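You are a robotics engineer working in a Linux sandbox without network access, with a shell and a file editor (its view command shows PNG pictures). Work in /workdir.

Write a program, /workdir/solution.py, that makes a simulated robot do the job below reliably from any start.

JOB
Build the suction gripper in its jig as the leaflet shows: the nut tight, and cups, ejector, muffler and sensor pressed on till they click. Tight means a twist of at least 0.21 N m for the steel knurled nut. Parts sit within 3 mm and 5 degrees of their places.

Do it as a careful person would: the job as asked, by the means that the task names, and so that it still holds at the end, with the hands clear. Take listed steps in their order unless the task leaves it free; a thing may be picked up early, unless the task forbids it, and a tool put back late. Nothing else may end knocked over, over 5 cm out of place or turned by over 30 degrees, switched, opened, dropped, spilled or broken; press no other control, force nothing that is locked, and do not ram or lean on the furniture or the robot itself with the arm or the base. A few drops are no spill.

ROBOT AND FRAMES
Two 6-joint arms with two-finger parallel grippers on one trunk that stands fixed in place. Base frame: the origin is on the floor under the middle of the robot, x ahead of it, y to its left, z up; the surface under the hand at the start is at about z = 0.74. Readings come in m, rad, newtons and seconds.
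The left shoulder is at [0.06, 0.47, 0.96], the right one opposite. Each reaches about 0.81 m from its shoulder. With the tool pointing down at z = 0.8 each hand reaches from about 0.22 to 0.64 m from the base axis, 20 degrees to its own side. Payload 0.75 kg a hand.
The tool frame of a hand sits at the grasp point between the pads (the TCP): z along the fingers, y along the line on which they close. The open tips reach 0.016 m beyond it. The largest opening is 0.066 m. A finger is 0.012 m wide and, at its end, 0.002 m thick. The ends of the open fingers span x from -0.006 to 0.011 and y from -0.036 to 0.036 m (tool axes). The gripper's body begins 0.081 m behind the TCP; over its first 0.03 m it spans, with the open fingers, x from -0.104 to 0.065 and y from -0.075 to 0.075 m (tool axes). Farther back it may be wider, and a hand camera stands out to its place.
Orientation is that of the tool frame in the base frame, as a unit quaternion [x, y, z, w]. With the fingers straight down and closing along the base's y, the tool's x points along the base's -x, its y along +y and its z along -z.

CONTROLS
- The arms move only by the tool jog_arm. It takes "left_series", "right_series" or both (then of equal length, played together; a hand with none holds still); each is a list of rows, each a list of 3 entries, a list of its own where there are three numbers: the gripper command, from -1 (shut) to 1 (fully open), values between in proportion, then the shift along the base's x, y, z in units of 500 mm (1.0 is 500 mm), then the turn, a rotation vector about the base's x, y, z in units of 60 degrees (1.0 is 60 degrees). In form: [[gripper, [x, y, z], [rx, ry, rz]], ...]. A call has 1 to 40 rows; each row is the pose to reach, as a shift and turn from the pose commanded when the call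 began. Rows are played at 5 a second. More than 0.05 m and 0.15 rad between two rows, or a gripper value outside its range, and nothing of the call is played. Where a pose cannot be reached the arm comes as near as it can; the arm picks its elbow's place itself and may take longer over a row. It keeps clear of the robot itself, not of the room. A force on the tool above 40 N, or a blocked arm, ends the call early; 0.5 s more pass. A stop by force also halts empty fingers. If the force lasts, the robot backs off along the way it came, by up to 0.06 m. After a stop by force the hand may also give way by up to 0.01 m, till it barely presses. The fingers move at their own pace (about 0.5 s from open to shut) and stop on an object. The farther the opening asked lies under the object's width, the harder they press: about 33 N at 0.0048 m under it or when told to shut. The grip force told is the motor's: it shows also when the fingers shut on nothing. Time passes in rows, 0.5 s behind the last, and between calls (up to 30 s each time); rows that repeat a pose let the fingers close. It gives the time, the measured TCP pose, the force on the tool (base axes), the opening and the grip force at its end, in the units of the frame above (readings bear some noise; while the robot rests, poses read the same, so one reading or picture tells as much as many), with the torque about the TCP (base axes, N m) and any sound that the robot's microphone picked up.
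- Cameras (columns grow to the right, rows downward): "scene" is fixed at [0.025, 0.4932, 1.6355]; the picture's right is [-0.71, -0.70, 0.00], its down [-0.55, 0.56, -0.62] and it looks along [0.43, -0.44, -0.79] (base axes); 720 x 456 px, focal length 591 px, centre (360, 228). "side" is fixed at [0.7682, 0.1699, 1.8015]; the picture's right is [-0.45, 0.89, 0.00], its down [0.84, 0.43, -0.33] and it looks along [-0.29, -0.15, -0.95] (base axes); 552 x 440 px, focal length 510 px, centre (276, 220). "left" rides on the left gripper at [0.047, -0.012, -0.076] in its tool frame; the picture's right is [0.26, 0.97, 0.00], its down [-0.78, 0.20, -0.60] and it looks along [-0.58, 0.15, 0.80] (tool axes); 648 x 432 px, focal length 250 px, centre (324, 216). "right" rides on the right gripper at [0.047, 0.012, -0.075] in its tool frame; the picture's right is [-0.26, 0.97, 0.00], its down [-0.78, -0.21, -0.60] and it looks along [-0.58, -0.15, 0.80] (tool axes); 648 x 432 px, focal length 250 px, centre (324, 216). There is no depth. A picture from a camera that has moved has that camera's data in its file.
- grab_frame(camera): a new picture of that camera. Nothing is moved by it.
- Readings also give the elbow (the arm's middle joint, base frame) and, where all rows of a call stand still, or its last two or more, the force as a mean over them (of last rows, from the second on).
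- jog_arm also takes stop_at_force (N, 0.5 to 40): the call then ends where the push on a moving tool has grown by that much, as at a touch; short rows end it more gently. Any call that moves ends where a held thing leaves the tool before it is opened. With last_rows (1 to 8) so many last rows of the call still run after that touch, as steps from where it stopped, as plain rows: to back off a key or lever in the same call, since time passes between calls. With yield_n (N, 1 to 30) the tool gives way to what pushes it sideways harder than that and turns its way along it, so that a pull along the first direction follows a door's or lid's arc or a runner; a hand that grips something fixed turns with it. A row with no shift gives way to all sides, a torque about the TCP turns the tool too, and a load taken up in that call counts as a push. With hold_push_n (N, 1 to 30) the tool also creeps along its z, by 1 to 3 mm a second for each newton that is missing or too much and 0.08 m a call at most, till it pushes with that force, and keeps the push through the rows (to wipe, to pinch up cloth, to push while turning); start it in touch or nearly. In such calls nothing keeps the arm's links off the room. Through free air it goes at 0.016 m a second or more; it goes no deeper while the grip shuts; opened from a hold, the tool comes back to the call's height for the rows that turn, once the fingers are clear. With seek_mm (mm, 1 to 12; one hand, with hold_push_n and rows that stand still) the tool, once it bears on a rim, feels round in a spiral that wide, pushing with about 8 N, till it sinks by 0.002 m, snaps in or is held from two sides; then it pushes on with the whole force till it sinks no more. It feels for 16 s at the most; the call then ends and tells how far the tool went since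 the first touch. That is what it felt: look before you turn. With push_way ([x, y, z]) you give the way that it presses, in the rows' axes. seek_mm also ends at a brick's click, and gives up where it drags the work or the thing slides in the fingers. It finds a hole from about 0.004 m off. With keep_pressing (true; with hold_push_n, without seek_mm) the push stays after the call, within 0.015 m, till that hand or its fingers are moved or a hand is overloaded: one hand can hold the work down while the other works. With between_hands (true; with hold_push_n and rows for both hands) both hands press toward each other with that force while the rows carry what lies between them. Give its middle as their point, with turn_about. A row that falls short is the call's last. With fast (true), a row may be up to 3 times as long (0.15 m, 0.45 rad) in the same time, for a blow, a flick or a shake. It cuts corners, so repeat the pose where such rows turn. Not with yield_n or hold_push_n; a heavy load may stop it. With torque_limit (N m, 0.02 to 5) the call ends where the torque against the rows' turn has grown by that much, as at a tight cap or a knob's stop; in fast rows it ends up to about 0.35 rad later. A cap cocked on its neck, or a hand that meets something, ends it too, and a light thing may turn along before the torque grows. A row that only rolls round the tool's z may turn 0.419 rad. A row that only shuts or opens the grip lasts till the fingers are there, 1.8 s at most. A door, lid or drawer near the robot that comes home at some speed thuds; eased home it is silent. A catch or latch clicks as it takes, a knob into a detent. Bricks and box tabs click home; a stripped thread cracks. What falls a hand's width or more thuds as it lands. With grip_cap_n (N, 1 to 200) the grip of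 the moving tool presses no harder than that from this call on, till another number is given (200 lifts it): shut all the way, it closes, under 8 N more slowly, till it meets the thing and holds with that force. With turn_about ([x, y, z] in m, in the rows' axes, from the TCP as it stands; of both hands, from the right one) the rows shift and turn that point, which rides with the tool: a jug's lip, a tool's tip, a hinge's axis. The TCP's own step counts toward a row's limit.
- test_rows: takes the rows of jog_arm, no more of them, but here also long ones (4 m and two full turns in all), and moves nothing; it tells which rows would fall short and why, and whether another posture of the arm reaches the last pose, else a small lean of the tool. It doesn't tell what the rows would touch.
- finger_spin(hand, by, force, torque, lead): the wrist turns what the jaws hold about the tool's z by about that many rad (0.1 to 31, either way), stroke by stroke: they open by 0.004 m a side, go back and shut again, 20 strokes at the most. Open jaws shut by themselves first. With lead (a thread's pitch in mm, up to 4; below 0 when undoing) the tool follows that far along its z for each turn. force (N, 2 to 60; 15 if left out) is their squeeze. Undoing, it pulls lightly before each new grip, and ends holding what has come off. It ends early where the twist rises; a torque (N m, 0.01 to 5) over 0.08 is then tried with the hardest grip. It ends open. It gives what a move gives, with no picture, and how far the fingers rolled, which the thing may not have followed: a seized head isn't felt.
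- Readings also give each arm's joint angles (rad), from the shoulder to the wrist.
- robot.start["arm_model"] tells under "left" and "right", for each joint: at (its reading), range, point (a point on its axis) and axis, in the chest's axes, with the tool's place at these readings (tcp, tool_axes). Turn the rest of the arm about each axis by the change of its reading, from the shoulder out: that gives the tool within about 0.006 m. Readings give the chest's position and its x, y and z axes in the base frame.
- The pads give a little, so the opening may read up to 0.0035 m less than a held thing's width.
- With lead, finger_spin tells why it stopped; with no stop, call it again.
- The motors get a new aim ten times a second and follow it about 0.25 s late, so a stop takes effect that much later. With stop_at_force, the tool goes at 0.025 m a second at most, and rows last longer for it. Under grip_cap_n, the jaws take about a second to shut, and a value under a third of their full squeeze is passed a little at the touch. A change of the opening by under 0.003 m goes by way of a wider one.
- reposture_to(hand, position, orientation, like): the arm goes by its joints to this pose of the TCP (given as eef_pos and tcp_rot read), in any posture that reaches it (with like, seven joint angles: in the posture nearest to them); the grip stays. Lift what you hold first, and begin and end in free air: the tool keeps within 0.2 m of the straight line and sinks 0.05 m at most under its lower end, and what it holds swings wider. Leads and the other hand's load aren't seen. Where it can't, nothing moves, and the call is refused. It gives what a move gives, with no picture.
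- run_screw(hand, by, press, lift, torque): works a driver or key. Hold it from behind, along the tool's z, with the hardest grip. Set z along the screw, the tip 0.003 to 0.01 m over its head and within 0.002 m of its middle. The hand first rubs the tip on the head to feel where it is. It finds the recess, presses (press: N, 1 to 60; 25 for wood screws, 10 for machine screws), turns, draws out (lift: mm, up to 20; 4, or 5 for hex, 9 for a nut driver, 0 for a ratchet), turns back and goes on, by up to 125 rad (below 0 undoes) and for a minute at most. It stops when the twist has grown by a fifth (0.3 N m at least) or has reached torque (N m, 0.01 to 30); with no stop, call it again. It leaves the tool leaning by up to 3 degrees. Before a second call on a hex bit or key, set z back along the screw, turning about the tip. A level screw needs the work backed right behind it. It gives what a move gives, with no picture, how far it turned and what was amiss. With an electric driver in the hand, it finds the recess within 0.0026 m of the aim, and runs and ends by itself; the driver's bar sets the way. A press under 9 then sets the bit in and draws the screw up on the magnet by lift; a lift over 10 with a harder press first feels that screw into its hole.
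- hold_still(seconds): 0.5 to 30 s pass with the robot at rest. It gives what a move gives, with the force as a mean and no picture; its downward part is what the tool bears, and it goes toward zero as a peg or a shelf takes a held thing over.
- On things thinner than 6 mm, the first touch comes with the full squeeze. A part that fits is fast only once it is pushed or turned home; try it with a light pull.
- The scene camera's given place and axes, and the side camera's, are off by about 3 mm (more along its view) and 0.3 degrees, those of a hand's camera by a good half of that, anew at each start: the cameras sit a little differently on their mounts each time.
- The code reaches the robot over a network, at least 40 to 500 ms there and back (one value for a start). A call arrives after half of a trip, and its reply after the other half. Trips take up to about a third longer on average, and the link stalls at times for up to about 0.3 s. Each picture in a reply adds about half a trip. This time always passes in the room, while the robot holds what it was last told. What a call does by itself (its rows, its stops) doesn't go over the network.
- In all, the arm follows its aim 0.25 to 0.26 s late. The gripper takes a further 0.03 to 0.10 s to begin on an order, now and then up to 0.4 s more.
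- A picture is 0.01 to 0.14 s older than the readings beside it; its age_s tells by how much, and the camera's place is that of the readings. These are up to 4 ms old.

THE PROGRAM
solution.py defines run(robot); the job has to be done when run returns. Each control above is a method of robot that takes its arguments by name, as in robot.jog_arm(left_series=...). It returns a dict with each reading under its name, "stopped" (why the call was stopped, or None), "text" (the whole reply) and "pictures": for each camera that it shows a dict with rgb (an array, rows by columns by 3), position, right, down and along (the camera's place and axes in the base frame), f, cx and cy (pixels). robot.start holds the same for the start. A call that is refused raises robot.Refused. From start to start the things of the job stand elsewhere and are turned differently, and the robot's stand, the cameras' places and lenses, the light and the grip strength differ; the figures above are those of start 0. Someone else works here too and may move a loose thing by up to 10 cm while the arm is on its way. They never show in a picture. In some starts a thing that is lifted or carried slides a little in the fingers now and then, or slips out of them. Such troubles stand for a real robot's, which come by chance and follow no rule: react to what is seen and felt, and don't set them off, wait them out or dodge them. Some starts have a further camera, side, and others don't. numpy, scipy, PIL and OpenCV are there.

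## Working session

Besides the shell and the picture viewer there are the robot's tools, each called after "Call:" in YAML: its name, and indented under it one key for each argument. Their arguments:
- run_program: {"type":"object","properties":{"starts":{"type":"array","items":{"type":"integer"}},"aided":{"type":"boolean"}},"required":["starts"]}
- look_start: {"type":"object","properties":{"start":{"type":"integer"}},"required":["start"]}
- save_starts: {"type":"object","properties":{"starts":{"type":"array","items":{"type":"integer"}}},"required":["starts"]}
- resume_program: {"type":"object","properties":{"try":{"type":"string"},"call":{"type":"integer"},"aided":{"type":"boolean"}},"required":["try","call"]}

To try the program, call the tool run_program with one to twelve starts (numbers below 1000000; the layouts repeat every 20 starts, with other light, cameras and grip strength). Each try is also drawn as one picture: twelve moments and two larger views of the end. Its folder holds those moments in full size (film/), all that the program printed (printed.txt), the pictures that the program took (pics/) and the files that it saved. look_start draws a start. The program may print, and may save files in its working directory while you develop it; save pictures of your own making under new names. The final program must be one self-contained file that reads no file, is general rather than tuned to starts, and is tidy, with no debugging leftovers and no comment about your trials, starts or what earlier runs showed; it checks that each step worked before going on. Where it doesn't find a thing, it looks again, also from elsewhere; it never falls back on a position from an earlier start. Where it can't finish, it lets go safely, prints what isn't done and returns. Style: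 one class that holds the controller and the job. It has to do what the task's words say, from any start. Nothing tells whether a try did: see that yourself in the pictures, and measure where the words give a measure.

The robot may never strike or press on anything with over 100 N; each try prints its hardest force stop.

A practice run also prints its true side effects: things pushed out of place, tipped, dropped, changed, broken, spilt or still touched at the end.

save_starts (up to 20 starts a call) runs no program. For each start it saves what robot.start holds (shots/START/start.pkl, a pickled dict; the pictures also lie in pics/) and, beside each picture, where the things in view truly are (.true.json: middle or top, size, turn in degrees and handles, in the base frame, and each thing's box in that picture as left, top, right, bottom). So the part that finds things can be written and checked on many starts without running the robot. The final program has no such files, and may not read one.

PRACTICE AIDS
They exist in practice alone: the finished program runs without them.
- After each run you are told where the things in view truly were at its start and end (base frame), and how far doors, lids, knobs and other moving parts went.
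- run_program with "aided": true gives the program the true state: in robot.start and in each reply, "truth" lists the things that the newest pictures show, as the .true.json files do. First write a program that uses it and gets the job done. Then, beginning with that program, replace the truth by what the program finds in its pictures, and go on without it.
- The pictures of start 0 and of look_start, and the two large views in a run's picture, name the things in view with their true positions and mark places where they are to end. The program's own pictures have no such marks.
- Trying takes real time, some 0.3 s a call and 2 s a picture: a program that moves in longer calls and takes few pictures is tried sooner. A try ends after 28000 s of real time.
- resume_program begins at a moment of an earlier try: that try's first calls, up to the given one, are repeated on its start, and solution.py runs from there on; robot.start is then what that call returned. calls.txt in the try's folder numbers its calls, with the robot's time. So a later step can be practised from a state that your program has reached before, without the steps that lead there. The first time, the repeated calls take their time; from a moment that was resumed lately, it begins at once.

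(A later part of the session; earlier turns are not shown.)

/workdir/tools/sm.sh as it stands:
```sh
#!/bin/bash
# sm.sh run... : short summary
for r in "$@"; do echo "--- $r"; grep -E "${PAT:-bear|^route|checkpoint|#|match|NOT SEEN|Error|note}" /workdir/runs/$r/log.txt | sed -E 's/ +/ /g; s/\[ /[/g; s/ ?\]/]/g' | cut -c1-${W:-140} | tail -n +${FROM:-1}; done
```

Call:
run_program:
  starts: [3,12,5,7]
  aided: true

```text
start 3: the program ran to its end; ended at 929 s after 453 calls; force stops 0; side effects: none; picture: runs/025_start3/film.png
truly, at the start (base frame, m): round tool flange middle [0.399, -0.139, 0.767], turned -58.0 degrees; orange gripper frame middle [0.63, -0.214, 0.761], turned -75.0 degrees; steel cup stem middle [0.53, 0.381, 0.779], turned -86.0 degrees; red spring sleeve middle [0.471, 0.378, 0.758], turned -86.0 degrees; steel cup stem middle [0.534, 0.327, 0.779], turned -86.0 degrees; red spring sleeve middle [0.474, 0.323, 0.758], turned -86.0 degrees; steel cup stem middle [0.538, 0.272, 0.779], turned -86.0 degrees; red spring sleeve middle [0.478, 0.268, 0.758], turned -86.0 degrees; steel cup stem middle [0.541, 0.217, 0.779], turned -86.0 degrees; red spring sleeve middle [0.481, 0.213, 0.758], turned -86.0 degrees; blue suction cup middle [0.411, 0.374, 0.764], turned -86.0 degrees; blue suction cup middle [0.414, 0.319, 0.764], turned -86.0 degrees; blue suction cup middle [0.418, 0.264, 0.764], turned -86.0 degrees; blue suction cup middle [0.421, 0.209, 0.764], turned -86.0 degrees; steel knurled nut middle [0.489, -0.233, 0.747], turned -94.0 degrees; black vacuum ejector middle [0.378, -0.301, 0.752], turned -67.0 degrees
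truly, at the end (base frame, m): round tool flange middle [0.535, 0.03, 0.777], turned 0.0 degrees; orange gripper frame middle [0.534, 0.03, 0.791], turned -90.0 degrees; steel cup stem middle [0.487, 0.12, 0.793], turned -123.0 degrees; red spring sleeve middle [0.47, 0.378, 0.758], turned -86.0 degrees; steel cup stem middle [0.583, 0.12, 0.793], turned -108.0 degrees; red spring sleeve middle [0.473, 0.323, 0.758], turned -86.0 degrees; steel cup stem middle [0.503, -0.06, 0.793], turned -135.0 degrees; red spring sleeve middle [0.477, 0.268, 0.758], turned -86.0 degrees; steel cup stem middle [0.566, -0.06, 0.793], turned -124.0 degrees; red spring sleeve middle [0.481, 0.213, 0.758], turned -86.0 degrees; blue suction cup middle [0.41, 0.374, 0.764], turned -86.0 degrees; blue suction cup middle [0.413, 0.319, 0.764], turned -86.0 degrees; blue suction cup middle [0.417, 0.264, 0.764], turned -86.0 degrees; blue suction cup middle [0.421, 0.209, 0.764], turned -86.0 degrees; steel knurled nut middle [0.489, -0.233, 0.747], turned -94.0 degrees; black vacuum ejector middle [0.528, 0.082, 0.805], turned -90.0 degrees
^^^^^^^^^^^^^^^^^^^^^^^^^^^^^^^^^^^^
  File "solution.py", line 1558, in fit
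    arm, seat = self.fetch(part, placed(base) @ local)
    ^^^^^^^^^
TypeError: cannot unpack non-iterable NoneType object

calls 453

start 12: the program ran to its end; ended at 871 s after 395 calls; force stops 0; side effects: muffler is still touched; picture: runs/025_start12/film.png
truly, at the start (base frame, m): round tool flange middle [0.482, -0.16, 0.767], turned -104.0 degrees; orange gripper frame middle [0.594, -0.211, 0.761], turned -90.0 degrees; steel cup stem middle [0.615, 0.451, 0.779], turned -80.0 degrees; red spring sleeve middle [0.556, 0.441, 0.758], turned -80.0 degrees; steel cup stem middle [0.624, 0.397, 0.779], turned -80.0 degrees; red spring sleeve middle [0.565, 0.387, 0.758], turned -80.0 degrees; steel cup stem middle [0.634, 0.343, 0.779], turned -80.0 degrees; red spring sleeve middle [0.575, 0.333, 0.758], turned -80.0 degrees; steel cup stem middle [0.643, 0.289, 0.779], turned -80.0 degrees; red spring sleeve middle [0.584, 0.278, 0.758], turned -80.0 degrees; blue suction cup middle [0.497, 0.431, 0.764], turned -80.0 degrees; blue suction cup middle [0.506, 0.376, 0.764], turned -80.0 degrees; blue suction cup middle [0.516, 0.322, 0.764], turned -80.0 degrees; blue suction cup middle [0.525, 0.268, 0.764], turned -80.0 degrees; steel knurled nut middle [0.402, -0.146, 0.747], turned -114.0 degrees; black vacuum ejector middle [0.459, -0.229, 0.752], turned -87.0 degrees
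truly, at the end (base frame, m): round tool flange middle [0.535, 0.03, 0.777], turned 0.0 degrees; orange gripper frame middle [0.534, 0.03, 0.791], turned -90.0 degrees; steel cup stem middle [0.487, 0.12, 0.793], turned -103.0 degrees; red spring sleeve middle [0.555, 0.441, 0.758], turned -80.0 degrees; steel cup stem middle [0.583, 0.12, 0.793], turned -110.0 degrees; red spring sleeve middle [0.564, 0.387, 0.758], turned -80.0 degrees; steel cup stem middle [0.504, -0.06, 0.793], turned -125.0 degrees; red spring sleeve middle [0.574, 0.333, 0.758], turned -80.0 degrees; steel cup stem middle [0.566, -0.06, 0.793], turned -123.0 degrees; red spring sleeve middle [0.583, 0.279, 0.758], turned -80.0 degrees; blue suction cup middle [0.495, 0.431, 0.764], turned -80.0 degrees; blue suction cup middle [0.505, 0.376, 0.764], turned -80.0 degrees; blue suction cup middle [0.515, 0.322, 0.764], turned -80.0 degrees; blue suction cup middle [0.524, 0.268, 0.764], turned -80.0 degrees; steel knurled nut middle [0.402, -0.146, 0.747], turned -114.0 degrees; black vacuum ejector middle [0.529, 0.082, 0.804], turned -90.0 degrees
('ejector'),(6.1,0,25)))
                   ~~~~~^^^^^^^^^^^^^^^^^^^^^^^^^^^^^^^^^^^^^^^^^^
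  File "solution.py", line 1561, in fit
    raise RuntimeError("insert failed")
RuntimeError: insert failed

calls 395

start 5: the program ran to its end; ended at 354 s after 161 calls; force stops 0; side effects: cup stem is still touched; picture: runs/025_start5/film.png
truly, at the start (base frame, m): round tool flange middle [0.374, -0.103, 0.767], turned -92.0 degrees; orange gripper frame middle [0.617, -0.193, 0.761], turned -89.0 degrees; steel cup stem middle [0.55, 0.368, 0.779], turned -96.0 degrees; red spring sleeve middle [0.49, 0.374, 0.758], turned -96.0 degrees; steel cup stem middle [0.545, 0.314, 0.779], turned -96.0 degrees; red spring sleeve middle [0.485, 0.32, 0.758], turned -96.0 degrees; steel cup stem middle [0.539, 0.259, 0.779], turned -96.0 degrees; red spring sleeve middle [0.479, 0.265, 0.758], turned -96.0 degrees; steel cup stem middle [0.534, 0.204, 0.779], turned -96.0 degrees; red spring sleeve middle [0.474, 0.21, 0.758], turned -96.0 degrees; blue suction cup middle [0.431, 0.38, 0.764], turned -96.0 degrees; blue suction cup middle [0.425, 0.326, 0.764], turned -96.0 degrees; blue suction cup middle [0.42, 0.271, 0.764], turned -96.0 degrees; blue suction cup middle [0.414, 0.216, 0.764], turned -96.0 degrees; steel knurled nut middle [0.501, -0.204, 0.747], turned -97.0 degrees; black vacuum ejector middle [0.457, -0.273, 0.752], turned -90.0 degrees
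truly, at the end (base frame, m): round tool flange middle [0.535, 0.03, 0.777], turned -90.0 degrees; orange gripper frame middle [0.617, -0.193, 0.761], turned -89.0 degrees; steel cup stem middle [0.55, 0.368, 0.779], turned -96.0 degrees; red spring sleeve middle [0.49, 0.374, 0.758], turned -96.0 degrees; steel cup stem middle [0.545, 0.314, 0.779], turned -96.0 degrees; red spring sleeve middle [0.485, 0.32, 0.758], turned -96.0 degrees; steel cup stem middle [0.5, -0.065, 0.794], turned -144.0 degrees; red spring sleeve middle [0.479, 0.265, 0.758], turned -96.0 degrees; steel cup stem middle [0.566, -0.06, 0.793], turned -135.0 degrees; red spring sleeve middle [0.474, 0.21, 0.758], turned -96.0 degrees; blue suction cup middle [0.431, 0.381, 0.764], turned -96.0 degrees; blue suction cup middle [0.425, 0.326, 0.764], turned -96.0 degrees; blue suction cup middle [0.42, 0.271, 0.764], turned -96.0 degrees; blue suction cup middle [0.414, 0.216, 0.764], turned -96.0 degrees; steel knurled nut middle [0.501, -0.204, 0.747], turned -97.0 degrees; black vacuum ejector middle [0.457, -0.273, 0.752], turned -90.0 degrees
                                                        ~~~~~^^^^^^^^^^^^^^^^^^^^^^^^^^^^^^
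  File "solution.py", line 1561, in fit
    raise RuntimeError("insert failed")
RuntimeError: insert failed

calls 161

start 7: the program ran to its end; ended at 1166 s after 548 calls; force stops 0; side effects: cup spring is still touched; picture: runs/025_start7/film.png
truly, at the start (base frame, m): round tool flange middle [0.42, -0.123, 0.767], turned -57.0 degrees; orange gripper frame middle [0.622, -0.192, 0.761], turned -95.0 degrees; steel cup stem middle [0.556, 0.423, 0.779], turned -69.0 degrees; red spring sleeve middle [0.499, 0.401, 0.758], turned -69.0 degrees; steel cup stem middle [0.575, 0.371, 0.779], turned -69.0 degrees; red spring sleeve middle [0.519, 0.35, 0.758], turned -69.0 degrees; steel cup stem middle [0.594, 0.32, 0.779], turned -69.0 degrees; red spring sleeve middle [0.538, 0.298, 0.758], turned -69.0 degrees; steel cup stem middle [0.614, 0.268, 0.779], turned -69.0 degrees; red spring sleeve middle [0.558, 0.247, 0.758], turned -69.0 degrees; blue suction cup middle [0.443, 0.38, 0.764], turned -69.0 degrees; blue suction cup middle [0.463, 0.329, 0.764], turned -69.0 degrees; blue suction cup middle [0.482, 0.277, 0.764], turned -69.0 degrees; blue suction cup middle [0.502, 0.226, 0.764], turned -69.0 degrees; steel knurled nut middle [0.458, -0.21, 0.747], turned -91.0 degrees; black vacuum ejector middle [0.381, -0.23, 0.752], turned -83.0 degrees
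truly, at the end (base frame, m): round tool flange middle [0.535, 0.03, 0.777], turned 0.0 degrees; orange gripper frame middle [0.535, 0.03, 0.791], turned -90.0 degrees; steel cup stem middle [0.487, 0.12, 0.793], turned -100.0 degrees; red spring sleeve middle [0.496, 0.402, 0.758], turned -69.0 degrees; steel cup stem middle [0.583, 0.12, 0.793], turned -90.0 degrees; red spring sleeve middle [0.577, 0.121, 0.833], turned -92.0 degrees; steel cup stem middle [0.504, -0.06, 0.793], turned -124.0 degrees; red spring sleeve middle [0.504, -0.06, 0.802], turned -119.0 degrees; steel cup stem middle [0.566, -0.06, 0.793], turned -124.0 degrees; red spring sleeve middle [0.566, -0.06, 0.802], turned -120.0 degrees; blue suction cup middle [0.44, 0.381, 0.764], turned -69.0 degrees; blue suction cup middle [0.46, 0.329, 0.764], turned -69.0 degrees; blue suction cup middle [0.479, 0.278, 0.764], turned -69.0 degrees; blue suction cup middle [0.499, 0.227, 0.764], turned -69.0 degrees; steel knurled nut middle [0.458, -0.21, 0.747], turned -91.0 degrees; black vacuum ejector middle [0.529, 0.082, 0.806], turned -88.0 degrees
                                                ~~~~~^^^^^^^^^^^^^^^^^^^^^^^^^^^^^^^^^^^^^^
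  File "solution.py", line 1561, in fit
    raise RuntimeError("insert failed")
RuntimeError: insert failed

calls 548
```

```bash
cd /workdir; tools/sm.sh 025_start5; tools/sm.sh 025_start3 | tail -n 70
```

```text
--- 025_start5
15 match jig 0.83 [530.73 17.01 740.] -5
30 match frame 0.68 [592.81 -212.17 753.88] -4
32 match flange 0.79 [359.62 -100.94 739.98] 0
34 match holder 0.77 [624.3 -359.97 740.01] 3
34 match ejector 0.86 [433.08 -277.84 739.99] -4
34 match sensor 0.1 [636.03 -351.46 739.99] -176
36 match sensor 0.77 [381.97 -359.94 739.99] -12
36 match nut 0.67 [476.45 -212.25 740.] 0
39 match tray 0.72 [500.77 284.14 740.22] -11
=== checkpoint 0 40 clock 98.7 cpu 22 wall 116
route left flange 2.5 final tilt [38. 38.] heading [-60. -50.02] to [530.73 17.01 750.] cpu 0.4
63 bear flange 2.4 [-0.5 0.1 14.2] -> [-0.2 0.2 4.5 -0.2 -0. 0.3] F [4.1, -2.8, 2.4] 
64 bear flange 5.0 sway [-0.2 0.2 4.5] -> [-1. 1.2 0.7 0. 0.1 0.1] F [-3.1, 0.2, 4.9] 
=== checkpoint 1 70 clock 162.5 cpu 29 wall 197
route left stem 7.7 relay tilt [17.93 18.] heading [-25.82 -60.] to [380. -0. 740.] cpu 1.3
87 bear stem 0 [0.9 -0.5 5.] -> [1.9 -0.7 0. 0.1 -0.3 -0.3] F [-2.8, 4.4, 5.9] 
route right stem 3.3 final tilt [30. 30.] heading [44.69 39.98] to [553.74 -75.35 762.] cpu 0.5
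111 bear stem 2.4 [-1.9 -0.8 16.3] -> [-0.4 0.5 7.7 -0.1 -0.1 0.3] F [-5.8, -3.8, 6.9] 
112 bear stem 5.0 sway [-0.4 0.5 7.7] -> [-2.8 0.6 0.9 0. 0.5 0.6] F [6.9, 5.9, 6.7] 
114 bear stem 4.0 [0.1 0.1 1.5] -> [0.5 0.9 1.1 0. -10.6 0.7] F [-7.6, -5.6, 7.1] 
=== checkpoint 2 119 clock 259.2 cpu 39 wall 311
route left stem 6.3 relay tilt [17.75 18.] heading [-25.62 -60.] to [380. -0. 740.] cpu 1.0
136 bear stem 0 [0.9 -0.8 4.7] -> [3.7 -0.5 4.3 0. -0.9 -0.2] F [-0.2, 0.0, 9.2] 
route right stem 1.8 final tilt [25.99 26.] heading [44.77 39.98] to [491.98 -69.93 762.] cpu 0.5
156 bear stem 2.4 [-1.4 -0.8 17.5] -> [-0.4 0.3 7.7 0.2 -0.1 0.] F [1.5, 2.7, 5.7] 
157 bear stem 5.0 sway [-0.4 0.3 7.7] -> [-3.7 0.7 1.7 0.4 0.6 0.1] F [-2.5, -0.4, 4.9] 
159 bear stem 4.0 [0.2 0.2 2.7] -> [0.9 0.9 2.6 0.6 -13.8 0.2] F [-5.6, -4.9, 7.4] 
160 bear stem 5.0 sway [0.9 0.9 2.6] -> [0.9 1.3 2.2 0.6 -13.7 0.2] F [2.5, 1.9, 8.2] 
161 bear stem 6.0 sway [0.9 1.3 2.2] -> [0.7 1.3 1.8 0.6 -13.5 0.2] F [3.5, 2.4, 6.6] 
 if todo<=k<STOP and k not in SKIP: f(); b.todo=k+1; b.checkpoint(f'{k}')
 raise RuntimeError("insert failed")
RuntimeError: insert failed
=== checkpoint 4 205 clock 430.2 cpu 67 wall 529
route left stem 1.1 final tilt [9.96 10.] heading [-10.1 -43.66] to [481.53 122.68 762.] cpu 0.4
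224 bear stem 2.4 [-0.8 0.4 15.4] -> [-0.7 -0.1 5.8 -0.3 0. -0.3] F [5.3, -4.5, 4.3] 
226 bear stem 4.0 [-0.9 -0. 5.6] -> [-0.3 0.3 -0.3 -0.2 -0. -0.2] F [-2.2, 0.7, 9.6] 
=== checkpoint 5 231 clock 474.9 cpu 72 wall 586
route right frame 2.6 final tilt [25.98 26.] heading [16.89 1.34] to [531.61 33.83 784.] cpu 0.1
250 bear frame 1.2 [-0.5 0.6 45.6] -> [-1. 0.5 39.2 0.1 0.1 0.1] F [-4.6, -5.1, 2.5] 
251 bear frame 0.6 [-1. 0.5 39.2] -> [0.5 2.4 39.9 0.4 -0.6 0.6] F [1.2, 1.5, 7.2] 
255 bear frame 1.2 [-0.7 0. 45.8] -> [-1. 1.7 39.4 0.3 -0. -0.1] F [-10.6, -14.4, 0.6] 
256 bear frame 0.6 [-1. 1.7 39.4] -> [0.9 3.5 40. 0.5 -0.7 0.2] F [3.5, 5.7, 6.6] 
259 bear frame 1.2 [-2.4 -0.1 44.1] -> [0. 0.9 39.9 0.5 -0.5 -0.6] F [-9.0, -12.0, 3.5] 
262 bear frame 1.2 [-1.8 -0.9 45.5] -> [-0.2 -0.5 39.1 -0.1 -0.2 -0.1] F [-0.7, -2.4, 3.1] 
263 bear frame 2.5 sway [-0.2 -0.5 39.1] -> [-3.6 -3.9 24.6 -1.4 0.5 0.3] F [1.0, 2.4, 0.8] 
265 bear frame 2.0 [-3.7 -4. 24.5] -> [-2.6 -3.3 15.7 -2.5 -3. 0.] F [-4.2, -5.5, 5.0] 
266 bear frame 2.0 [-2.6 -3.3 15.7] -> [-0.4 -0.7 11.1 -1.7 -3.6 -0.5] F [6.8, 7.7, 5.8] 
267 bear frame 2.0 [-0.4 -0.7 11.1] -> [0.7 -1.2 -1. -1.5 -3.7 -0.8] F [5.6, 6.2, 4.1] 
268 bear frame 2.0 [0.7 -1.2 -1.] -> [1.8 -0.6 -1. -1.1 -4. -0.8] F [-1.6, -2.2, 6.0] 
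269 bear frame 2.5 sway [1.8 -0.6 -1.] -> [2. -0.8 -1.1 -1.3 -4.1 -0.8] F [-1.5, -2.0, 6.8] 
270 bear frame 3.0 sway [2. -0.8 -1.1] -> [1.9 -1. -1.5 -1.5 -4.1 -0.7] F [3.3, 3.5, 6.9] 
275 bear frame 1.2 [-1. 0.7 26.9] -> [-0.8 0.7 20. -0. 0.1 0.1] F [0.1, -0.7, 4.0] 
276 bear frame 0.6 [-0.8 0.7 20.] -> [-0.4 -0.1 14.3 0. 0. -0.] F [-1.7, -3.2, 1.7] 
278 bear frame 2.0 [-0.7 -0.3 13.9] -> [0.5 -1.3 2.1 -0.2 0.5 -0.3] F [5.3, 5.7, 2.6] 
279 bear frame 2.0 [0.5 -1.3 2.1] -> [0.6 -1.4 -0.2 -0.1 0.2 -0.2] F [-5.5, -8.7, 1.9] 
=== checkpoint 6 284 clock 586.8 cpu 80 wall 742
route right ejector 10.6 relay tilt [10. 10.] heading [23.85 -0.] to [380. -0. 740.] cpu 1.0
302 bear ejector 0 [0.5 0.9 3.7] -> [0.1 0.9 -0.6 -0. 0. -0.2] F [-2.7, -2.7, 3.7] 
route left ejector 4.3 final tilt [25.97 25.49] heading [-0.15 1.61] to [530.1 85.58 791.64] cpu 0.1
323 bear ejector 2.4 [-1.9 -0.4 9.] -> [-1.2 -0.8 6.4 0. -0.2 -0.2] F [-11.5, 11.9, 6.8] 
324 bear ejector 1.2 [-1.2 -0.8 6.4] -> [0.2 -1.6 6.3 -0.1 -0.7 -0.3] F [6.6, -7.1, 12.8] 
325 bear ejector 5.0 sway [0.2 -1.6 6.3] -> [0.2 -1.4 6.3 0.2 -1.1 -0.5] F [8.9, -8.5, 13.9] 
326 bear ejector 6.0 sway [0.2 -1.4 6.3] -> [-0.6 -0.8 6.5 0.7 -1.3 -0.9] F [-6.0, 4.5, 13.2] 
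330 bear ejector 2.4 [-1.4 -0.1 10.5] -> [-0.5 -0.8 6.4 -0.2 -0. -0.] F [-10.9, 12.2, 5.1] 
331 bear ejector 5.0 sway [-0.5 -0.8 6.4] -> [-1.1 0.2 6.3 0.3 -0.3 -0.2] F [8.5, -9.8, 10.8] 
332 bear ejector 6.0 sway [-1.1 0.2 6.3] -> [-3.1 1.3 6.3 0.9 -0.2 -0.2] F [5.3, -8.0, 13.3] 
335 bear ejector 2.4 [-1.1 0.1 10.6] -> [1.3 -0.2 5.5 0.1 -0.2 0.2] F [-2.8, 4.1, 5.3] 
336 bear ejector 5.0 sway [1.3 -0.2 5.5] -> [0.6 1.8 0.5 0.5 -0.1 0.2] F [7.0, -7.4, 6.3] 
 # 338 jog_arm None ['heard: snap']
338 bear ejector 5 [0.5 0.9 0.1] -> [1.3 0.7 -0.3 0.2 -0.3 0.3] F [4.2, -3.6, 7.9] CLICK
=== checkpoint 8 343 clock 712.1 cpu 91 wall 892
route right sensor 11.5 relay tilt [18.01 18.] heading [17.22 60.] to [380. -0. 740.] cpu 1.2
361 bear sensor 0 [0. 0.5 5.5] -> [1. 0.7 0.2 0.1 -0.2 -0.2] F [-2.7, -4.8, 6.7] CLICK
route right sensor 7.1 final tilt [30.01 29.49] heading [59.74 1.61] to [533.02 -18.38 792.] cpu 2.3
382 bear sensor 2.4 [-1.9 0.9 10.6] -> [-1.3 1. 6.2 -0.4 -1.2 0.] F [10.8, 16.3, 11.0] 
383 bear sensor 1.2 [-1.3 1. 6.2] -> [-0. 1.9 6.3 -0.3 -1.6 -0.] F [2.2, 4.6, 9.2] 
384 bear sensor 5.0 sway [-0. 1.9 6.3] -> [0.3 1.5 6.2 -0.5 -2. 0.3] F [13.3, 18.0, 13.5] 
385 bear sensor 6.0 sway [0.3 1.5 6.2] -> [-0.6 0.6 6.3 -0.8 -2.4 0.3] F [-8.5, -10.6, 12.9] 
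389 bear sensor 2.4 [-1.4 -1.2 9.8] -> [-0.8 0.8 6.2 -0.4 -0.8 -0.1] F [13.1, 18.0, 12.0] 
390 bear sensor 1.2 [-0.8 0.8 6.2] -> [0.6 0.3 0.6 -0.3 -1.3 -0.2] F [-0.9, -2.1, 4.2] 
 # 392 jog_arm None ['heard: snap']
392 bear sensor 5 [-0.2 0.4 1.2] -> [0.9 -0.1 -0.1 -0.5 -1.6 -0.1] F [9.0, 10.5, 7.6] CLICK
=== checkpoint 9 397 clock 819.6 cpu 104 wall 1005
route right muffler 5.9 relay tilt [18. 18.] heading [7.51 60.] to [380. -0. 740.] cpu 1.2
413 bear muffler 0 [3.1 0.2 8.5] -> [7.1 -0. 8. -0.2 -1.5 -0.] F [-7.6, -12.4, 13.3] CLICK
route left muffler 1.5 final tilt [26.01 25.5] heading [-60.02 -42.8] to [537.08 86.43 815.49] cpu 0.6
 muffler NOT SEEN [0.45 0.49] v1.0 moved [0. 0. 0. 0. 0. 0.] at [386.26 -2.96 740.1] 
425 match muffler 0.66 [385.56 -1.98 740.] 0
route left muffler 1.4 final tilt [30. 29.5] heading [-60. -42.8] to [537.08 86.43 815.49] cpu 0.6
 muffler NOT SEEN [0.39 0.42] v1.0 moved [0. 0. 0. 0. 0. 0.] at [387.39 -3.85 740.03] 
432 match muffler 0.67 [385.51 -1.96 740.] 0
route left muffler 1.4 final tilt [30. 29.5] heading [-60. -42.8] to [537.08 86.43 815.49] cpu 0.6
 muffler NOT SEEN [0.39 0.44] v1.0 moved [0. 0. 0. 0. 0. 0.] at [386.88 -2.67 740.04] 
439 match muffler 0.67 [385.56 -1.89 740.] 0
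route left muffler 1.4 final tilt [30. 29.5] heading [-60. -42.8] to [537.08 86.43 815.49] cpu 0.6
 muffler NOT SEEN [0.41 0.42] v1.0 moved [0. 0. 0. 0. 0. 0.] at [387.61 -4.07 740.02] 
446 match muffler 0.68 [385.55 -2.09 740.] 0
route left muffler 1.4 final tilt [30. 29.5] heading [-60. -42.8] to [537.08 86.43 815.49] cpu 0.6
 muffler NOT SEEN [0.37 0.4] v1.0 moved [0. 0. 0. 0. 0. 0.] at [387.61 -4. 740.03] 
453 match muffler 0.68 [385.44 -2.11 740.] 0
 if todo<=k<STOP and k not in SKIP: f(); b.todo=k+1; b.checkpoint(f'{k}')
TypeError: cannot unpack non-iterable NoneType object
```

```bash
cd /workdir; tools/sm.sh 025_start12 | tail -n 62 ; echo; PAT="bear|^route|checkpoint|#|NOT SEEN|Error|jaws 0" tools/sm.sh 025_start7 | tail -n 78
```

```text
112 bear stem 2.4 [-0.9 0.6 16.3] -> [-0.4 0.3 8.1 -0.1 -0.6 -0.] F [0.1, 0.2, 5.5] 
113 bear stem 5.0 sway [-0.4 0.3 8.1] -> [-1.7 -0.2 4.9 0.2 -0.2 -0.1] F [6.3, 3.9, 4.7] 
115 bear stem 4.0 [-1.8 0.2 4.7] -> [-0.7 0.5 0.6 0.7 -1.4 -0.2] F [-9.3, -6.9, 7.9] 
=== checkpoint 2 120 clock 276.4 cpu 37 wall 326
route left stem 6.3 final tilt [33.86 34.] heading [-9.82 -49.43] to [492.96 -62.47 762.] cpu 1.0
139 bear stem 2.4 [-1.2 -0.3 16.5] -> [-0.7 0. 7.7 -0. -0.4 -0.] F [13.7, -16.7, 5.4] 
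140 bear stem 5.0 sway [-0.7 0. 7.7] -> [-3.2 0. 3.1 -0. 0.5 -0.2] F [1.0, -2.7, 5.1] 
142 bear stem 4.0 [1.5 -0.1 3.] -> [2.4 -0.2 0.6 -0.6 -11.8 -0.4] F [3.2, -3.1, 5.9] 
=== checkpoint 3 147 clock 335.7 cpu 43 wall 402
route left stem 2.5 final tilt [29.98 30.] heading [-9.62 -34.43] to [585.62 110.89 762.] cpu 0.4
167 bear stem 2.4 [-1. 0.1 16.] -> [-0.8 0.7 7.8 0.1 0.2 -0.2] F [-2.5, 2.8, 5.7] 
168 bear stem 5.0 sway [-0.8 0.7 7.8] -> [-2.7 0.3 2.3 0.3 0.7 -0.4] F [6.2, -4.2, 5.4] 
170 bear stem 4.0 [-0.2 0. 2.8] -> [0.6 0.2 0.9 -0.1 -9.4 -0.5] F [10.5, -7.6, 7.1] 
=== checkpoint 4 175 clock 393.4 cpu 49 wall 476
route left stem 1.2 final tilt [14.03 14.] heading [-9.55 -34.43] to [489.91 118.3 762.] cpu 0.4
195 bear stem 2.4 [-2. -0.2 15.6] -> [-0.6 -0.3 7.4 -0.1 0.1 0.] F [3.5, -4.2, 5.9] 
196 bear stem 5.0 sway [-0.6 -0.3 7.4] -> [-1.6 -0.1 2.4 -0.1 0.4 0.] F [1.1, 0.1, 4.7] 
198 bear stem 4.0 [-1.2 -0. 2.5] -> [-0.8 -0.2 -0.1 -0.4 -1.1 -0.1] F [-0.4, 1.3, 8.9] 
=== checkpoint 5 203 clock 450.8 cpu 54 wall 543
route right frame 2.8 final tilt [22. 22.] heading [-4.87 -4.43] to [530.81 24.87 784.] cpu 0.0
223 bear frame 1.2 [-0.4 -0.2 47.3] -> [-0.9 1.2 38. 0.2 -0.1 0.4] F [-0.4, -1.9, 0.5] 
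224 bear frame 2.5 sway [-0.9 1.2 38.] -> [-3.9 -3.6 24.4 -0.6 0.8 0.1] F [5.5, 6.5, 1.3] 
226 bear frame 2.0 [-4.4 -2.9 23.8] -> [-1.6 -1.2 19.1 -0. 0.3 -0.2] F [-4.3, -5.8, 5.6] 
227 bear frame 2.0 [-1.6 -1.2 19.1] -> [-1.5 -2. 4.6 -0. 0.3 -0.3] F [2.1, 4.8, 2.4] 
228 bear frame 2.0 [-1.5 -2. 4.6] -> [-0.3 -1.9 0. 0.2 0.2 -0.4] F [6.0, 5.9, 3.8] 
=== checkpoint 6 233 clock 516.2 cpu 59 wall 628
route right ejector 10.8 relay tilt [14. 14.] heading [-1.08 -0.] to [380. -0. 740.] cpu 1.9
250 bear ejector 0 [0.6 1.1 6.1] -> [1.5 1.5 -1. 0.3 -0.2 -0.] F [-3.7, -5.9, 5.1] 
route left ejector 4.7 final tilt [25.98 25.73] heading [-0.36 -4.03] to [534.27 76.5 792.6] cpu 0.1
 ejector NOT SEEN [0.02 0.28] v1.0 moved [0. 0. 0. 0. 0. 0.] at [381.33 2.48 739.86] true [320. 15. 752.] yaw 1.0 tilt 0 d [-55.33 12.5 -0.3
262 match ejector 0.58 [320.55 30.15 747.98] -4
route left ejector 7.1 final tilt [14.01 13.73] heading [-3.77 -4.03] to [534.27 76.5 792.6] cpu 2.0
278 bear ejector 2.4 [-2.3 0.6 9.2] -> [-2.1 0.7 4.9 0.6 0.3 0.1] F [-17.0, 16.4, 1.8] 
279 bear ejector 5.0 sway [-2.1 0.7 4.9] -> [-3.5 2.2 5. 1. 0.4 -0.] F [-10.1, 10.0, 8.2] 
280 bear ejector 6.0 sway [-3.5 2.2 5.] -> [-5.9 4.3 4.9 1.6 0.6 -0.1] F [-7.9, 7.9, 11.2] 
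283 bear ejector 2.4 [0. -1. 15.] -> [1.4 -1.8 5.7 -0.2 -0.7 0.3] F [-1.0, 0.7, 4.9] 
 # 284 jog_arm None ['heard: snap']
284 bear ejector 5.0 sway [1.4 -1.8 5.7] -> [0.2 1.7 -1. 0.4 -0. 0.6] F [3.4, -1.8, 6.3] CLICK
=== checkpoint 8 290 clock 646.8 cpu 77 wall 789
route right sensor 11.6 relay tilt [14.01 14.] heading [26.9 60.] to [380. -0. 740.] cpu 1.9
308 bear sensor 0 [0.2 0.8 4.8] -> [1.1 0.2 0. -0.1 -0.4 0.2] F [-3.0, -3.8, 7.4] CLICK
route right sensor 7.1 final tilt [30.04 29.73] heading [60.34 -4.03] to [526.97 -27.24 792.26] cpu 1.9
327 bear sensor 2.4 [-1.2 0.9 14.7] -> [-0.7 0.7 6.6 0.2 -0.5 0.1] F [5.1, 6.2, 10.0] 
328 bear sensor 1.2 [-0.7 0.7 6.6] -> [0.9 1. 6.4 0. -1.2 0.5] F [8.7, 12.1, 12.8] 
 # 329 jog_arm None ['heard: snap']
329 bear sensor 5.0 sway [0.9 1. 6.4] -> [0.7 -2.3 0.2 -0.4 -0.8 0.4] F [-11.3, -15.8, 6.1] CLICK
=== checkpoint 9 335 clock 743.0 cpu 89 wall 899
route right muffler 6.0 relay tilt [17.99 18.] heading [5.54 45.] to [380. -0. 740.] cpu 0.9
351 bear muffler 0 [2.3 0. 9.5] -> [6.4 -0.1 9. 0. -1.5 0.1] F [-4.6, -7.2, 15.8] CLICK
route left muffler 1.5 final tilt [30.01 29.2] heading [-59.91 -48.] to [541.19 76.53 816.34] cpu 0.5
 muffler NOT SEEN [0.36 0.61] v1.0 moved [0. 0. 0. 0. 0. 0.] at [387.85 -4.6 740.12] 
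 muffler NOT SEEN [0.33 0.47] v0.9 moved [0. 0. 0. 0. 0. 0.] at [387.85 -4.6 740.12] 
372 bear muffler 2.4 [-1.3 -0.5 14.8] -> [-0.2 0.4 10.2 0.2 -0.6 0.4] F [-6.3, 5.2, 5.8] 
376 bear muffler 2.4 [-0.7 0.3 15.4] -> [-0.4 0.5 10.2 0.1 -0.7 0.2] F [-1.0, 0.9, 7.3] 
379 bear muffler 2.4 [-2. -0.2 13.8] -> [-0.3 0.3 10.2 -0.1 -0.3 0.5] F [-0.2, 0.9, 8.6] 
384 bear muffler 2.4 [-1.1 -1.2 15.7] -> [-0.4 -0.3 10.3 -0.1 -0.1 0.] F [-1.9, 0.7, 7.8] 
387 bear muffler 2.4 [-0.9 -1. 15.1] -> [0. 0.3 10.3 -0.1 0.2 0.1] F [-1.6, 0.3, 6.7] 
391 bear muffler 2.4 [-1.8 -1.2 14.7] -> [-0.6 0.7 10.3 0.4 -0.4 -0.1] F [-8.8, 7.2, 7.4] 
395 bear muffler 2.4 [-1.1 0.2 15.7] -> [0.2 0.6 10.3 0.1 -0.5 -0.] F [-0.2, 0.8, 8.3] 
 if todo<=k<STOP and k not in SKIP: f(); b.todo=k+1; b.checkpoint(f'{k}')
 raise RuntimeError("insert failed")
RuntimeError: insert failed

288 bear ejector 0 [0.2 0.4 5.9] -> [0.5 0.9 -0.7 0.1 -0.3 0.] F [2.7, 3.0, 3.7] 
route left ejector 4.1 final tilt [25.99 25.85] heading [-0.1 1.21] to [537.76 85.93 791.46] cpu 0.1
302 jaws 0.0 -> 23.2 force 33.4
310 bear ejector 2.4 [-1.3 0.1 13.6] -> [0. -0.9 5.6 -0.1 -0.1 -0.] F [-7.9, 9.1, 4.4] 
311 bear ejector 5.0 sway [0. -0.9 5.6] -> [0.4 1.5 0.5 0.3 -0. 0.] F [2.8, -2.1, 5.3] 
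 # 313 jog_arm None ['heard: snap']
313 bear ejector 5 [0.1 0.8 0.5] -> [0.6 0.4 -0.2 -0.2 -0.3 0.1] F [-6.2, 6.6, 7.0] CLICK
=== checkpoint 8 318 clock 665.5 cpu 75 wall 832
route right sensor 11.5 final tilt [30.01 29.85] heading [36.89 1.21] to [539.95 -18.04 791.79] cpu 1.9
329 jaws 0.0 -> 25.1 force 33.7
341 bear sensor 2.4 [-1.2 0.1 11.1] -> [-0.7 1.3 6.3 0.4 -0.1 0.2] F [-11.9, -15.0, 2.7] 
342 bear sensor 1.2 [-0.7 1.3 6.3] -> [1.2 2.4 5.9 0.4 -1. 0.6] F [15.0, 19.6, 9.9] 
343 bear sensor 5.0 sway [1.2 2.4 5.9] -> [1. 1.3 6.1 -0.1 -1.2 0.8] F [-3.7, -3.1, 9.5] 
344 bear sensor 6.0 sway [1. 1.3 6.1] -> [0.1 -0.4 6. -0.6 -1.1 0.8] F [0.0, 1.0, 11.6] 
348 bear sensor 2.4 [-0.3 0.8 15.1] -> [0.1 1.1 6.4 0.3 0. 0.1] F [-0.6, -1.4, 7.6] 
349 bear sensor 5.0 sway [0.1 1.1 6.4] -> [0.2 -0.2 6.2 -0.1 -0. 0.2] F [-3.4, -1.6, 9.9] 
 # 350 jog_arm None ['heard: snap']
350 bear sensor 6.0 sway [0.2 -0.2 6.2] -> [1. -2.2 -0.3 -0.3 -0. -0.2] F [13.5, 15.1, 7.7] CLICK
=== checkpoint 9 356 clock 753.8 cpu 82 wall 931
route right muffler 6.1 relay tilt [22. 22.] heading [9.11 60.] to [380. -0. 740.] cpu 1.0
364 jaws 0.0 -> 13.4 force 33.1
372 bear muffler 0 [1.1 0.9 9.] -> [5.4 1.1 9. 0.1 -1.4 -0.1] F [-4.0, -5.4, 12.6] CLICK
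route left muffler 1.4 final tilt [26.01 25.81] heading [-60.06 -43.87] to [545.03 86.17 815.15] cpu 0.6
 muffler NOT SEEN [0.35 0.71] v1.0 moved [0. 0. 0. 0. 0. 0.] at [384.96 -4.24 740.15] 
384 jaws 0.0 -> 11.8 force 33.0
 muffler NOT SEEN [0.36 0.53] v1.0 moved [0. 0. 0. 0. 0. 0.] at [384.96 -4.24 740.15] 
391 bear muffler 2.4 [-1.1 -0.1 17.7] -> [0.1 -0.3 9. 0. -0.8 -0.3] F [-7.3, 6.1, 5.6] 
 # 392 jog_arm None ['heard: pop']
392 bear muffler 5.0 sway [0.1 -0.3 9.] -> [-3.6 1. 3. 0.1 0.1 -0.5] F [-2.7, 2.5, 5.4] 
394 bear muffler 4.0 [-1.3 0.1 2.5] -> [-0.9 0.8 0.1 -0.5 -6.4 -0.6] F [-1.2, 0.6, 8.2] 
395 bear muffler 5 [-0.9 0.8 0.1] -> [-0.9 1.2 -0.2 -0.4 -6.5 -0.5] F [9.2, -7.2, 9.5] 
396 bear muffler 8 [-0.9 1.2 -0.2] -> [-0.9 1.7 -0.5 -0.3 -6.5 -0.8] F [11.5, -10.0, 10.6] 
397 bear muffler 11 [-0.9 1.7 -0.5] -> [-0.9 1.8 -0.8 -0.2 -6.6 -1.] F [2.8, -3.0, 11.6] 
398 bear muffler 14 [-0.9 1.8 -0.8] -> [-1.1 1.7 -0.9 -0.1 -6.5 -1.1] F [10.9, -9.2, 15.1] 
399 bear muffler 17 [-1.1 1.7 -0.9] -> [-1.4 1.8 -1. -0.3 -6.4 -1.] F [18.4, -14.2, 17.5] 
400 bear muffler 20 [-1.4 1.8 -1.] -> [-2.3 2.1 -1.2 -0.5 -6.3 -1.1] F [17.6, -12.8, 19.7] 
=== checkpoint 10 405 clock 854.0 cpu 92 wall 1039
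route left sleeve 7.0 relay tilt [13.84 14.] heading [-22.55 -60.] to [380. -0. 740.] cpu 1.5
418 jaws 0.0 -> 16.8 force 33.1
426 bear sleeve 0 [-0.3 0.5 5.4] -> [0.3 0.5 -0.7 0.1 -0.3 0.2] F [-4.3, 5.0, 6.2] 
route right sleeve 2.6 final tilt [29.98 29.77] heading [60.2 46.2] to [571.74 -55.38 791.83] cpu 0.6
441 jaws 0.0 -> 17.1 force 33.3
449 bear sleeve 2.4 [-2.5 0. 38.5] -> [-0.4 0.2 30.5 0.3 -0.1 0.1] F [-13.9, -10.5, 4.5] 
450 bear sleeve 5.0 sway [-0.4 0.2 30.5] -> [-0.9 -1. 30.3 0.6 -0.1 0.2] F [-3.4, -4.3, 9.3] 
451 bear sleeve 6.0 sway [-0.9 -1. 30.3] -> [-1.9 -2.4 30.6 0.8 0. 0.2] F [8.0, 6.7, 11.5] 
455 bear sleeve 2.4 [-0.5 0.5 37.9] -> [-0.9 -0.4 30.7 -0.4 0.4 -0.4] F [-10.4, -9.4, 4.3] 
456 bear sleeve 5.0 sway [-0.9 -0.4 30.7] -> [-1.4 -1.2 31.2 -0.1 0.5 -0.5] F [5.0, 3.2, 10.4] 
457 bear sleeve 6.0 sway [-1.4 -1.2 31.2] -> [-3.7 -1.2 31.1 -0.1 1. -0.4] F [-4.0, -4.1, 10.0] 
460 bear sleeve 2.4 [-1.2 0.7 37.9] -> [-0.7 -0.4 29.5 -0.3 0.3 -0.2] F [-3.9, -3.0, 3.6] 
462 bear sleeve 4.0 [-1.2 0.6 29.1] -> [-1.3 -0.1 16.7 -0.6 0.2 0.1] F [10.4, 8.1, 7.9] 
463 bear sleeve 4.0 [-1.3 -0.1 16.7] -> [0.2 -0.9 8. -0.8 -0.3 0.1] F [10.2, 6.7, 6.9] 
464 bear sleeve 4.0 [0.2 -0.9 8.] -> [0.8 -1.2 -0.7 -1. -0.6 0.] F [8.8, 6.7, 7.3] 
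=== checkpoint 11 469 clock 989.8 cpu 104 wall 1171
route left sleeve 5.4 relay tilt [13.79 14.] heading [-22.55 -60.] to [380. -0. 740.] cpu 1.4
477 jaws 0.0 -> 16.4 force 33.0
485 bear sleeve 0 [1.3 0.2 7.3] -> [2.7 0.5 -0.4 0.1 -0.7 0.1] F [-3.6, 6.2, 6.1] 
route right sleeve 1.1 final tilt [25.99 25.77] heading [60.07 46.2] to [509.75 -56.69 791.99] cpu 0.5
499 jaws 0.0 -> 16.9 force 33.0
507 bear sleeve 2.4 [-1.4 0.5 40.1] -> [-1.1 -0.8 31.2 -0.3 -0.2 -0.4] F [-1.0, -2.2, 6.0] 
508 bear sleeve 5.0 sway [-1.1 -0.8 31.2] -> [-2.6 -2.1 31.4 -0.2 -0.1 -0.7] F [-11.0, -11.3, 8.9] 
509 bear sleeve 6.0 sway [-2.6 -2.1 31.4] -> [-4.4 -2.8 31.5 -0.2 0.2 -0.8] F [3.0, 2.1, 11.6] 
513 bear sleeve 2.4 [-0.3 -1.1 38.3] -> [-0.1 0. 31.1 -0.3 -0.6 -0.] F [2.7, 2.5, 4.0] 
514 bear sleeve 5.0 sway [-0.1 0. 31.1] -> [-0.4 -0.8 30.9 -0.4 -0.8 0.] F [2.3, 1.3, 9.4] 
515 bear sleeve 6.0 sway [-0.4 -0.8 30.9] -> [-2.3 -2. 31.1 -0.3 -0.5 -0.1] F [-3.1, -3.1, 10.3] 
519 bear sleeve 2.4 [0.3 -0.9 41.1] -> [0.2 0.5 30. -0.5 0.2 0.1] F [1.1, 0.2, 3.7] 
521 bear sleeve 4.0 [-0.5 1.6 29.5] -> [-1.5 0.9 16.7 -0.7 0. 0.3] F [-3.3, -4.0, 5.3] 
522 bear sleeve 4.0 [-1.5 0.9 16.7] -> [0.6 -0.3 7. -0.9 -0.7 0.3] F [9.8, 7.6, 7.9] 
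523 bear sleeve 4.0 [0.6 -0.3 7.] -> [0.9 -0.9 -0.4 -1. -1. 0.3] F [6.1, 5.4, 5.8] 
=== checkpoint 12 528 clock 1120.1 cpu 116 wall 1336
route left sleeve 2.2 final tilt [21.89 21.96] heading [-7.77 -28.8] to [584.95 124.93 791.21] cpu 0.3
536 jaws 0.0 -> 16.9 force 33.0
544 bear sleeve 2.4 [-1.3 -1.1 38.4] -> [-2.5 0.4 28.8 0. 0.5 -0.2] F [-12.2, 8.2, 4.3] 
546 bear sleeve 4.0 [-2.7 0.4 28.8] -> [2.8 0.8 28.7 0.2 -1.1 -0.4] F [9.4, -6.8, 16.0] 
547 bear sleeve 5.0 sway [2.8 0.8 28.7] -> [0.1 0.1 28.5 0.4 -0.7 -0.6] F [0.0, 0.7, 11.5] 
548 bear sleeve 6.0 sway [0.1 0.1 28.5] -> [-2.5 -0.1 28.1 0.6 -0.3 -0.8] F [-3.3, 2.2, 11.5] 
 if todo<=k<STOP and k not in SKIP: f(); b.todo=k+1; b.checkpoint(f'{k}')
 raise RuntimeError("insert failed")
RuntimeError: insert failed
```

```bash
cd /workdir; cat tools/show.py tools/lg.sh tools/pre.py; sed -n 1,140p src/d_shapes.py
```

```text
import sys,cv2,numpy as np
sys.path.insert(0,'/workdir/tools')
from mont import mont
# show.py run n1 n2 ... [crop=x0,y0,x1,y1] [cols=2] [zoom=1]
opt=dict(a.split('=') for a in sys.argv[1:] if '=' in a); ims=[];labs=[]; run=None
for a in sys.argv[1:]:
    if '=' in a: continue
    if not a.isdigit(): run=a; continue
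    im=cv2.imread(f'/workdir/runs/{run}/o_{int(a):04d}.jpg')
    if 'crop' in opt: x0,y0,x1,y1=map(int,opt['crop'].split(',')); im=im[y0:y1,x0:x1]
    z=float(opt.get('zoom',1)); im=cv2.resize(im,None,fx=z,fy=z,interpolation=cv2.INTER_CUBIC if z>1 else cv2.INTER_AREA)
    ims.append(im); labs.append(run[4:]+' '+a)
cv2.imwrite('/workdir/v/a.png',mont(ims,int(opt.get('cols',2)),labs))
#!/bin/bash
# lg.sh run from to [width] : log lines between call numbers
awk -v a=$2 -v b=$3 '{ if ($1 ~ /^[0-9]+$/) n=$1; if (n>=a && n<=b) print }' /workdir/runs/$1/log.txt | grep -vE "^ +(File|~|\^|if todo|step|try:|self\.|s\.|say|if )|^Traceback|\^\^\^" | sed -E 's/ +/ /g; s/\[ /[/g; s/bias.*//; s/ ?\]/]/g' | cut -c1-${4:-170}
exec(open('/workdir/tools/dev.py').read())
exec(compile(open('/workdir/src/f_builder.py').read(),'f','exec'))
U6 = np.array([MM] * 3 + [DEG] * 3)
def load(run,n,reshape=True):
    "builder, arm, things, view as they were just before look n"
    p=pickle.load(open(f'/workdir/runs/{run}/pre_{n}.pkl','rb'))
    b=GripperBuilder.__new__(GripperBuilder); b.__dict__.update(p['state'])
    if reshape:
        for t in b.things: t.shape=SHAPES[t.name]
    arm=getattr(b,p['side']); return b,arm,[b.things[k] for k in p['things']],make_view(p['pic'],arm.camera)
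def raw(view,centre,w,h,zoom):
    x0=int(np.clip(centre[0]-w/2,0,view.image.shape[1]-w));y0=int(np.clip(centre[1]-h/2,0,view.image.shape[0]-h))
    im=view.image[y0:y0+h,x0:x0+w]; im=np.clip(im*min(2.5,115/im.mean()),0,255).astype(np.uint8)[::-1,::-1,::-1]
    return cv2.resize(im,None,fx=zoom,fy=zoom,interpolation=cv2.INTER_CUBIC)


# ---------------------------------------------------------------- the things, in mm from the middle of their foot

TABLE = 0.74
STEM_PLACES = [(31, -90), (-31, -90), (48, 90), (-48, 90)]
TRAY_COLUMNS = (-82.5, -27.5, 27.5, 82.5)


def mark(x, y, z, stuff):
    return block(x, y, (z - 0.1, z + 0.1), stuff)


def slab(x, y, height, stuff):
    """A plate whose sides lie in shadow."""
    return [block((-x, x), (-y, y), (height - 0.5, height), stuff),
            block((0.3 - x, x - 0.3), (0.3 - y, y - 0.3), (0, height - 0.5), "hole", foot=False)]


def jig_shape():
    shape = slab(76, 122, 10, "plate") + [mark((-68, -56), (-35.2, 35.2), 10, "white")]
    for at in STEM_PLACES:
        shape += turned([(10, 12.7), (31.2, 12.7)], "black", at)
    for side in (1, -1):
        for inner, z in ((15.6, (10, 16.3)), (17.1, (16.3, 17.8))):
            wall = sorted((side * inner, side * 23.25))
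            shape += [block(wall, (-20, 20), z, "black"), block((-20, 20), wall, z, "black")]
        for y in (113, -113):
            shape += turned([(10, 4.1), (12.5, 4.1)], "steel", (side * 66.9, y))
    return shape


def tray_shape():
    rings = [turned([(8, 11.75), (14.1, 11.75)], "hole", (60, y))[0] for y in TRAY_COLUMNS]
    return slab(90, 114.5, 8, "tray") + rings


def frame_shape():
    shape = [block((-22, 22), (-76, 76), (0, 8), "orange"), block((-61, 61), (76, 104), (0, 8), "orange"),
             block((-44, 44), (-104, -76), (0, 8), "orange")] + disc(5.4, 8, "hole")
    for at in STEM_PLACES:
        shape += disc(4.7, 8, "hole", at)
    for y, stuff in ((52, "black"), (-52, "yellow")):
        shape.append(mark((-18, 18), (y - 11, y + 11), 8, stuff))
        for x, radius in ((-10, 3.5), (11, 2.4)):
            shape += turned([(8, radius), (13.8, radius), (15, radius - 1.2)], "steel", (x, y))
    return shape


def ejector_shape():
    return ([block((-19, 19), (-12, 12), (0, 25), "black"), mark((-15.3, -6.7), (-8.3, 8.3), 25, "white"),
             block((-31, -19), (-5.5, 5.5), (10.5, 21.5), "finger", foot=False)])


def sensor_shape():
    return ([block((-18, 18), (-13, 13), (0, 24), "yellow"), mark((0, 12.7), (-10, 10), 24, "black")]
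            + disc(2.7, 24.3, "hole", (-9.7, 6.1)) + disc(2.7, 24.3, "hole", (-9.7, -6.1)))


SHAPES = {
    "jig": jig_shape(),
    "tray": tray_shape(),
    "frame": frame_shape(),
    "ejector": ejector_shape(),
    "sensor": sensor_shape(),
    "holder": [block((-20, 20), (-20, 20), (0, 14), "black")],
    "flange": (turned([(9, 28), (19, 28), (20, 27), (20, 20), (33, 20), (34, 19)], "alloy")
               + turned([(34, 4.7), (52.3, 4.7), (54, 3.9)], "steel")),
    "stem": turned([(0, 7.2), (1, 8), (21, 8), (22, 7), (22, 3.95), (59.3, 3.95), (62, 2.2)], "steel"),
    "nut": turned([(0, 15.7), (15, 15.7)], "steel") + disc(5.4, 15, "hole"),
    "muffler": turned([(0, 7.8), (5, 7.8)], "black") + turned([(5, 7.8), (29.5, 7.8), (31, 6.3)], "white"),
    "sleeve": turned([(0, 8.9), (20, 8.9)], "red") + disc(4.3, 20, "hole"),
    "cup": turned([(0, 8.4), (13, 8.4), (15.9, 14), (18, 10), (23.9, 15), (26.4, 10), (31, 16), (32, 16)], "blue"),
}
BOSS = [block((-14.6, 14.6), (-14.6, 14.6), (0, 8), "alloy")]


# ---------------------------------------------------------------- the hand, in mm in the tool's axes

FINGER = ([(-1.1, 0, 16), (8.5, 0, 16.2), (-1.1, 2.5, 15.7), (8.6, 2.5, 15.7), (-14, 3.4, -20), (16, 17.5, -20),
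           (-29, 8, -63), (27, 8, -65), (-29, 20, -59), (25, 28, -54)],
          [(28.3, 8.5, -49), (28, 26, -47.6), (32.2, 8, -54), (28, 28, -54), (31.4, 8.3, -65), (28, 26, -60),
           (25, 8.4, -73), (13, 26, -72), (-22, 9, -76), (-22, 30, -76), (20.5, 7.6, -43), (18, 26, -46)])
FINGER_LINES = np.array([[(8.58, 2.52, 15.73), (15.92, 17.48, -20)], [(-1.07, -0.15, 15.94), (-13.98, 3.4, -20)],
                         [(8.36, -0.02, 16.19), (-1.07, -0.15, 15.94)]])


def fingers(opening):
    return [solid((np.array(part) + [0, opening / MM / 2, 0]) * [1, side, 1], "finger")
            for part in FINGER for side in (1, -1)]


def hand_body(side):
    """The rail, the wrist and the two camera mounts."""
    rail = [(x * w, y * reach, z) for w, reach in ((36, 25), (24, 75)) for x in (1, -1) for y in (1, -1)
            for z in (-79, -111)]
    eye = [(x, y * (1 if side == "right" else -1), z) for y in (0, 26)
           for x, z in ((65.5, -81), (51, -70.5), (36, -85), (55, -96))]
    return [solid(rail, "finger"), solid(eye, "finger"), block((-104, -30), (-24, 24), (-135, -82), "finger"),
            block((-38, 38), (-38, 38), (-225, -111), "finger")]


def finger_edges(view, hand, opening):
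    """Samples of the fingertips' straight edges, with their normals pointing off the finger."""
    sides = np.repeat([1, -1], 54)[:, None] * [0, 1, 0] + [1, 0, 1]
    shares = [(np.arange(count) + 0.7) / (count + 0.4) for count in (24, 24, 6)]
    points = np.vstack([a + (b - a) * share[:, None] for (a, b), share in zip(FINGER_LINES, shares)] * 2)
    steps = np.vstack([np.tile(b - a, (len(share), 1)) for (a, b), share in zip(FINGER_LINES, shares)] * 2)
    edges = SimpleNamespace(bodies=[hand], points=(points * MM + [0, opening / 2, 0]) * sides,
                            steps=steps * sides * MM / 24, owner=np.zeros(108, int), weight=np.ones(108),
                            filter=np.tile(unit(np.array([0.3, 1, 1])), (108, 1)), signed=np.ones(108, bool),
                            outer=np.ones(108, bool))
    _, pixels, normals, _ = edge_pixels(view, edges)
    cores = project(view, moved(placed(hand), np.array([3 * MM, opening / 2 + 5 * MM, -8 * MM]) * sides))[0]
    edges.steps *= np.sign(np.sum((pixels - cores) * normals, axis=1))[:, None]
    return edges


def skin(shape):
    """Points all over the edges and tops of some solids."""
    points = []
    for part in shape:
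        low, high = part.corners.min(0), part.corners.max(0)
        spans = [np.linspace(a, b, int((b - a) / (10 * MM)) + 2) for a, b in zip(low[:2], high[:2])]
        top = np.stack(np.meshgrid(*spans, [high[2]]), -1).reshape(-1, 3)
        points += [part.corners, top[depth_in(part, top) > -1e-5]]
    return np.vstack(points)


def depth_in(part, points):
    return -(points @ part.planes[:, :3].T + part.planes[:, 3]).max(1)


def gap_to(shape, T, cloud):
    """How far some solids at a pose stay from the table and from a cloud of points, up to 4 cm."""
    local, gap = moved(inverse(T), cloud), 0.04
    for part in shape:
        near = local[np.sum((local - part.middle) ** 2, axis=1) < (part.radius + gap) ** 2]
        gap = min(gap, moved(T, part.corners)[:, 2].min() - TABLE, -depth_in(part, near).max(initial=-1))
    return gap
```

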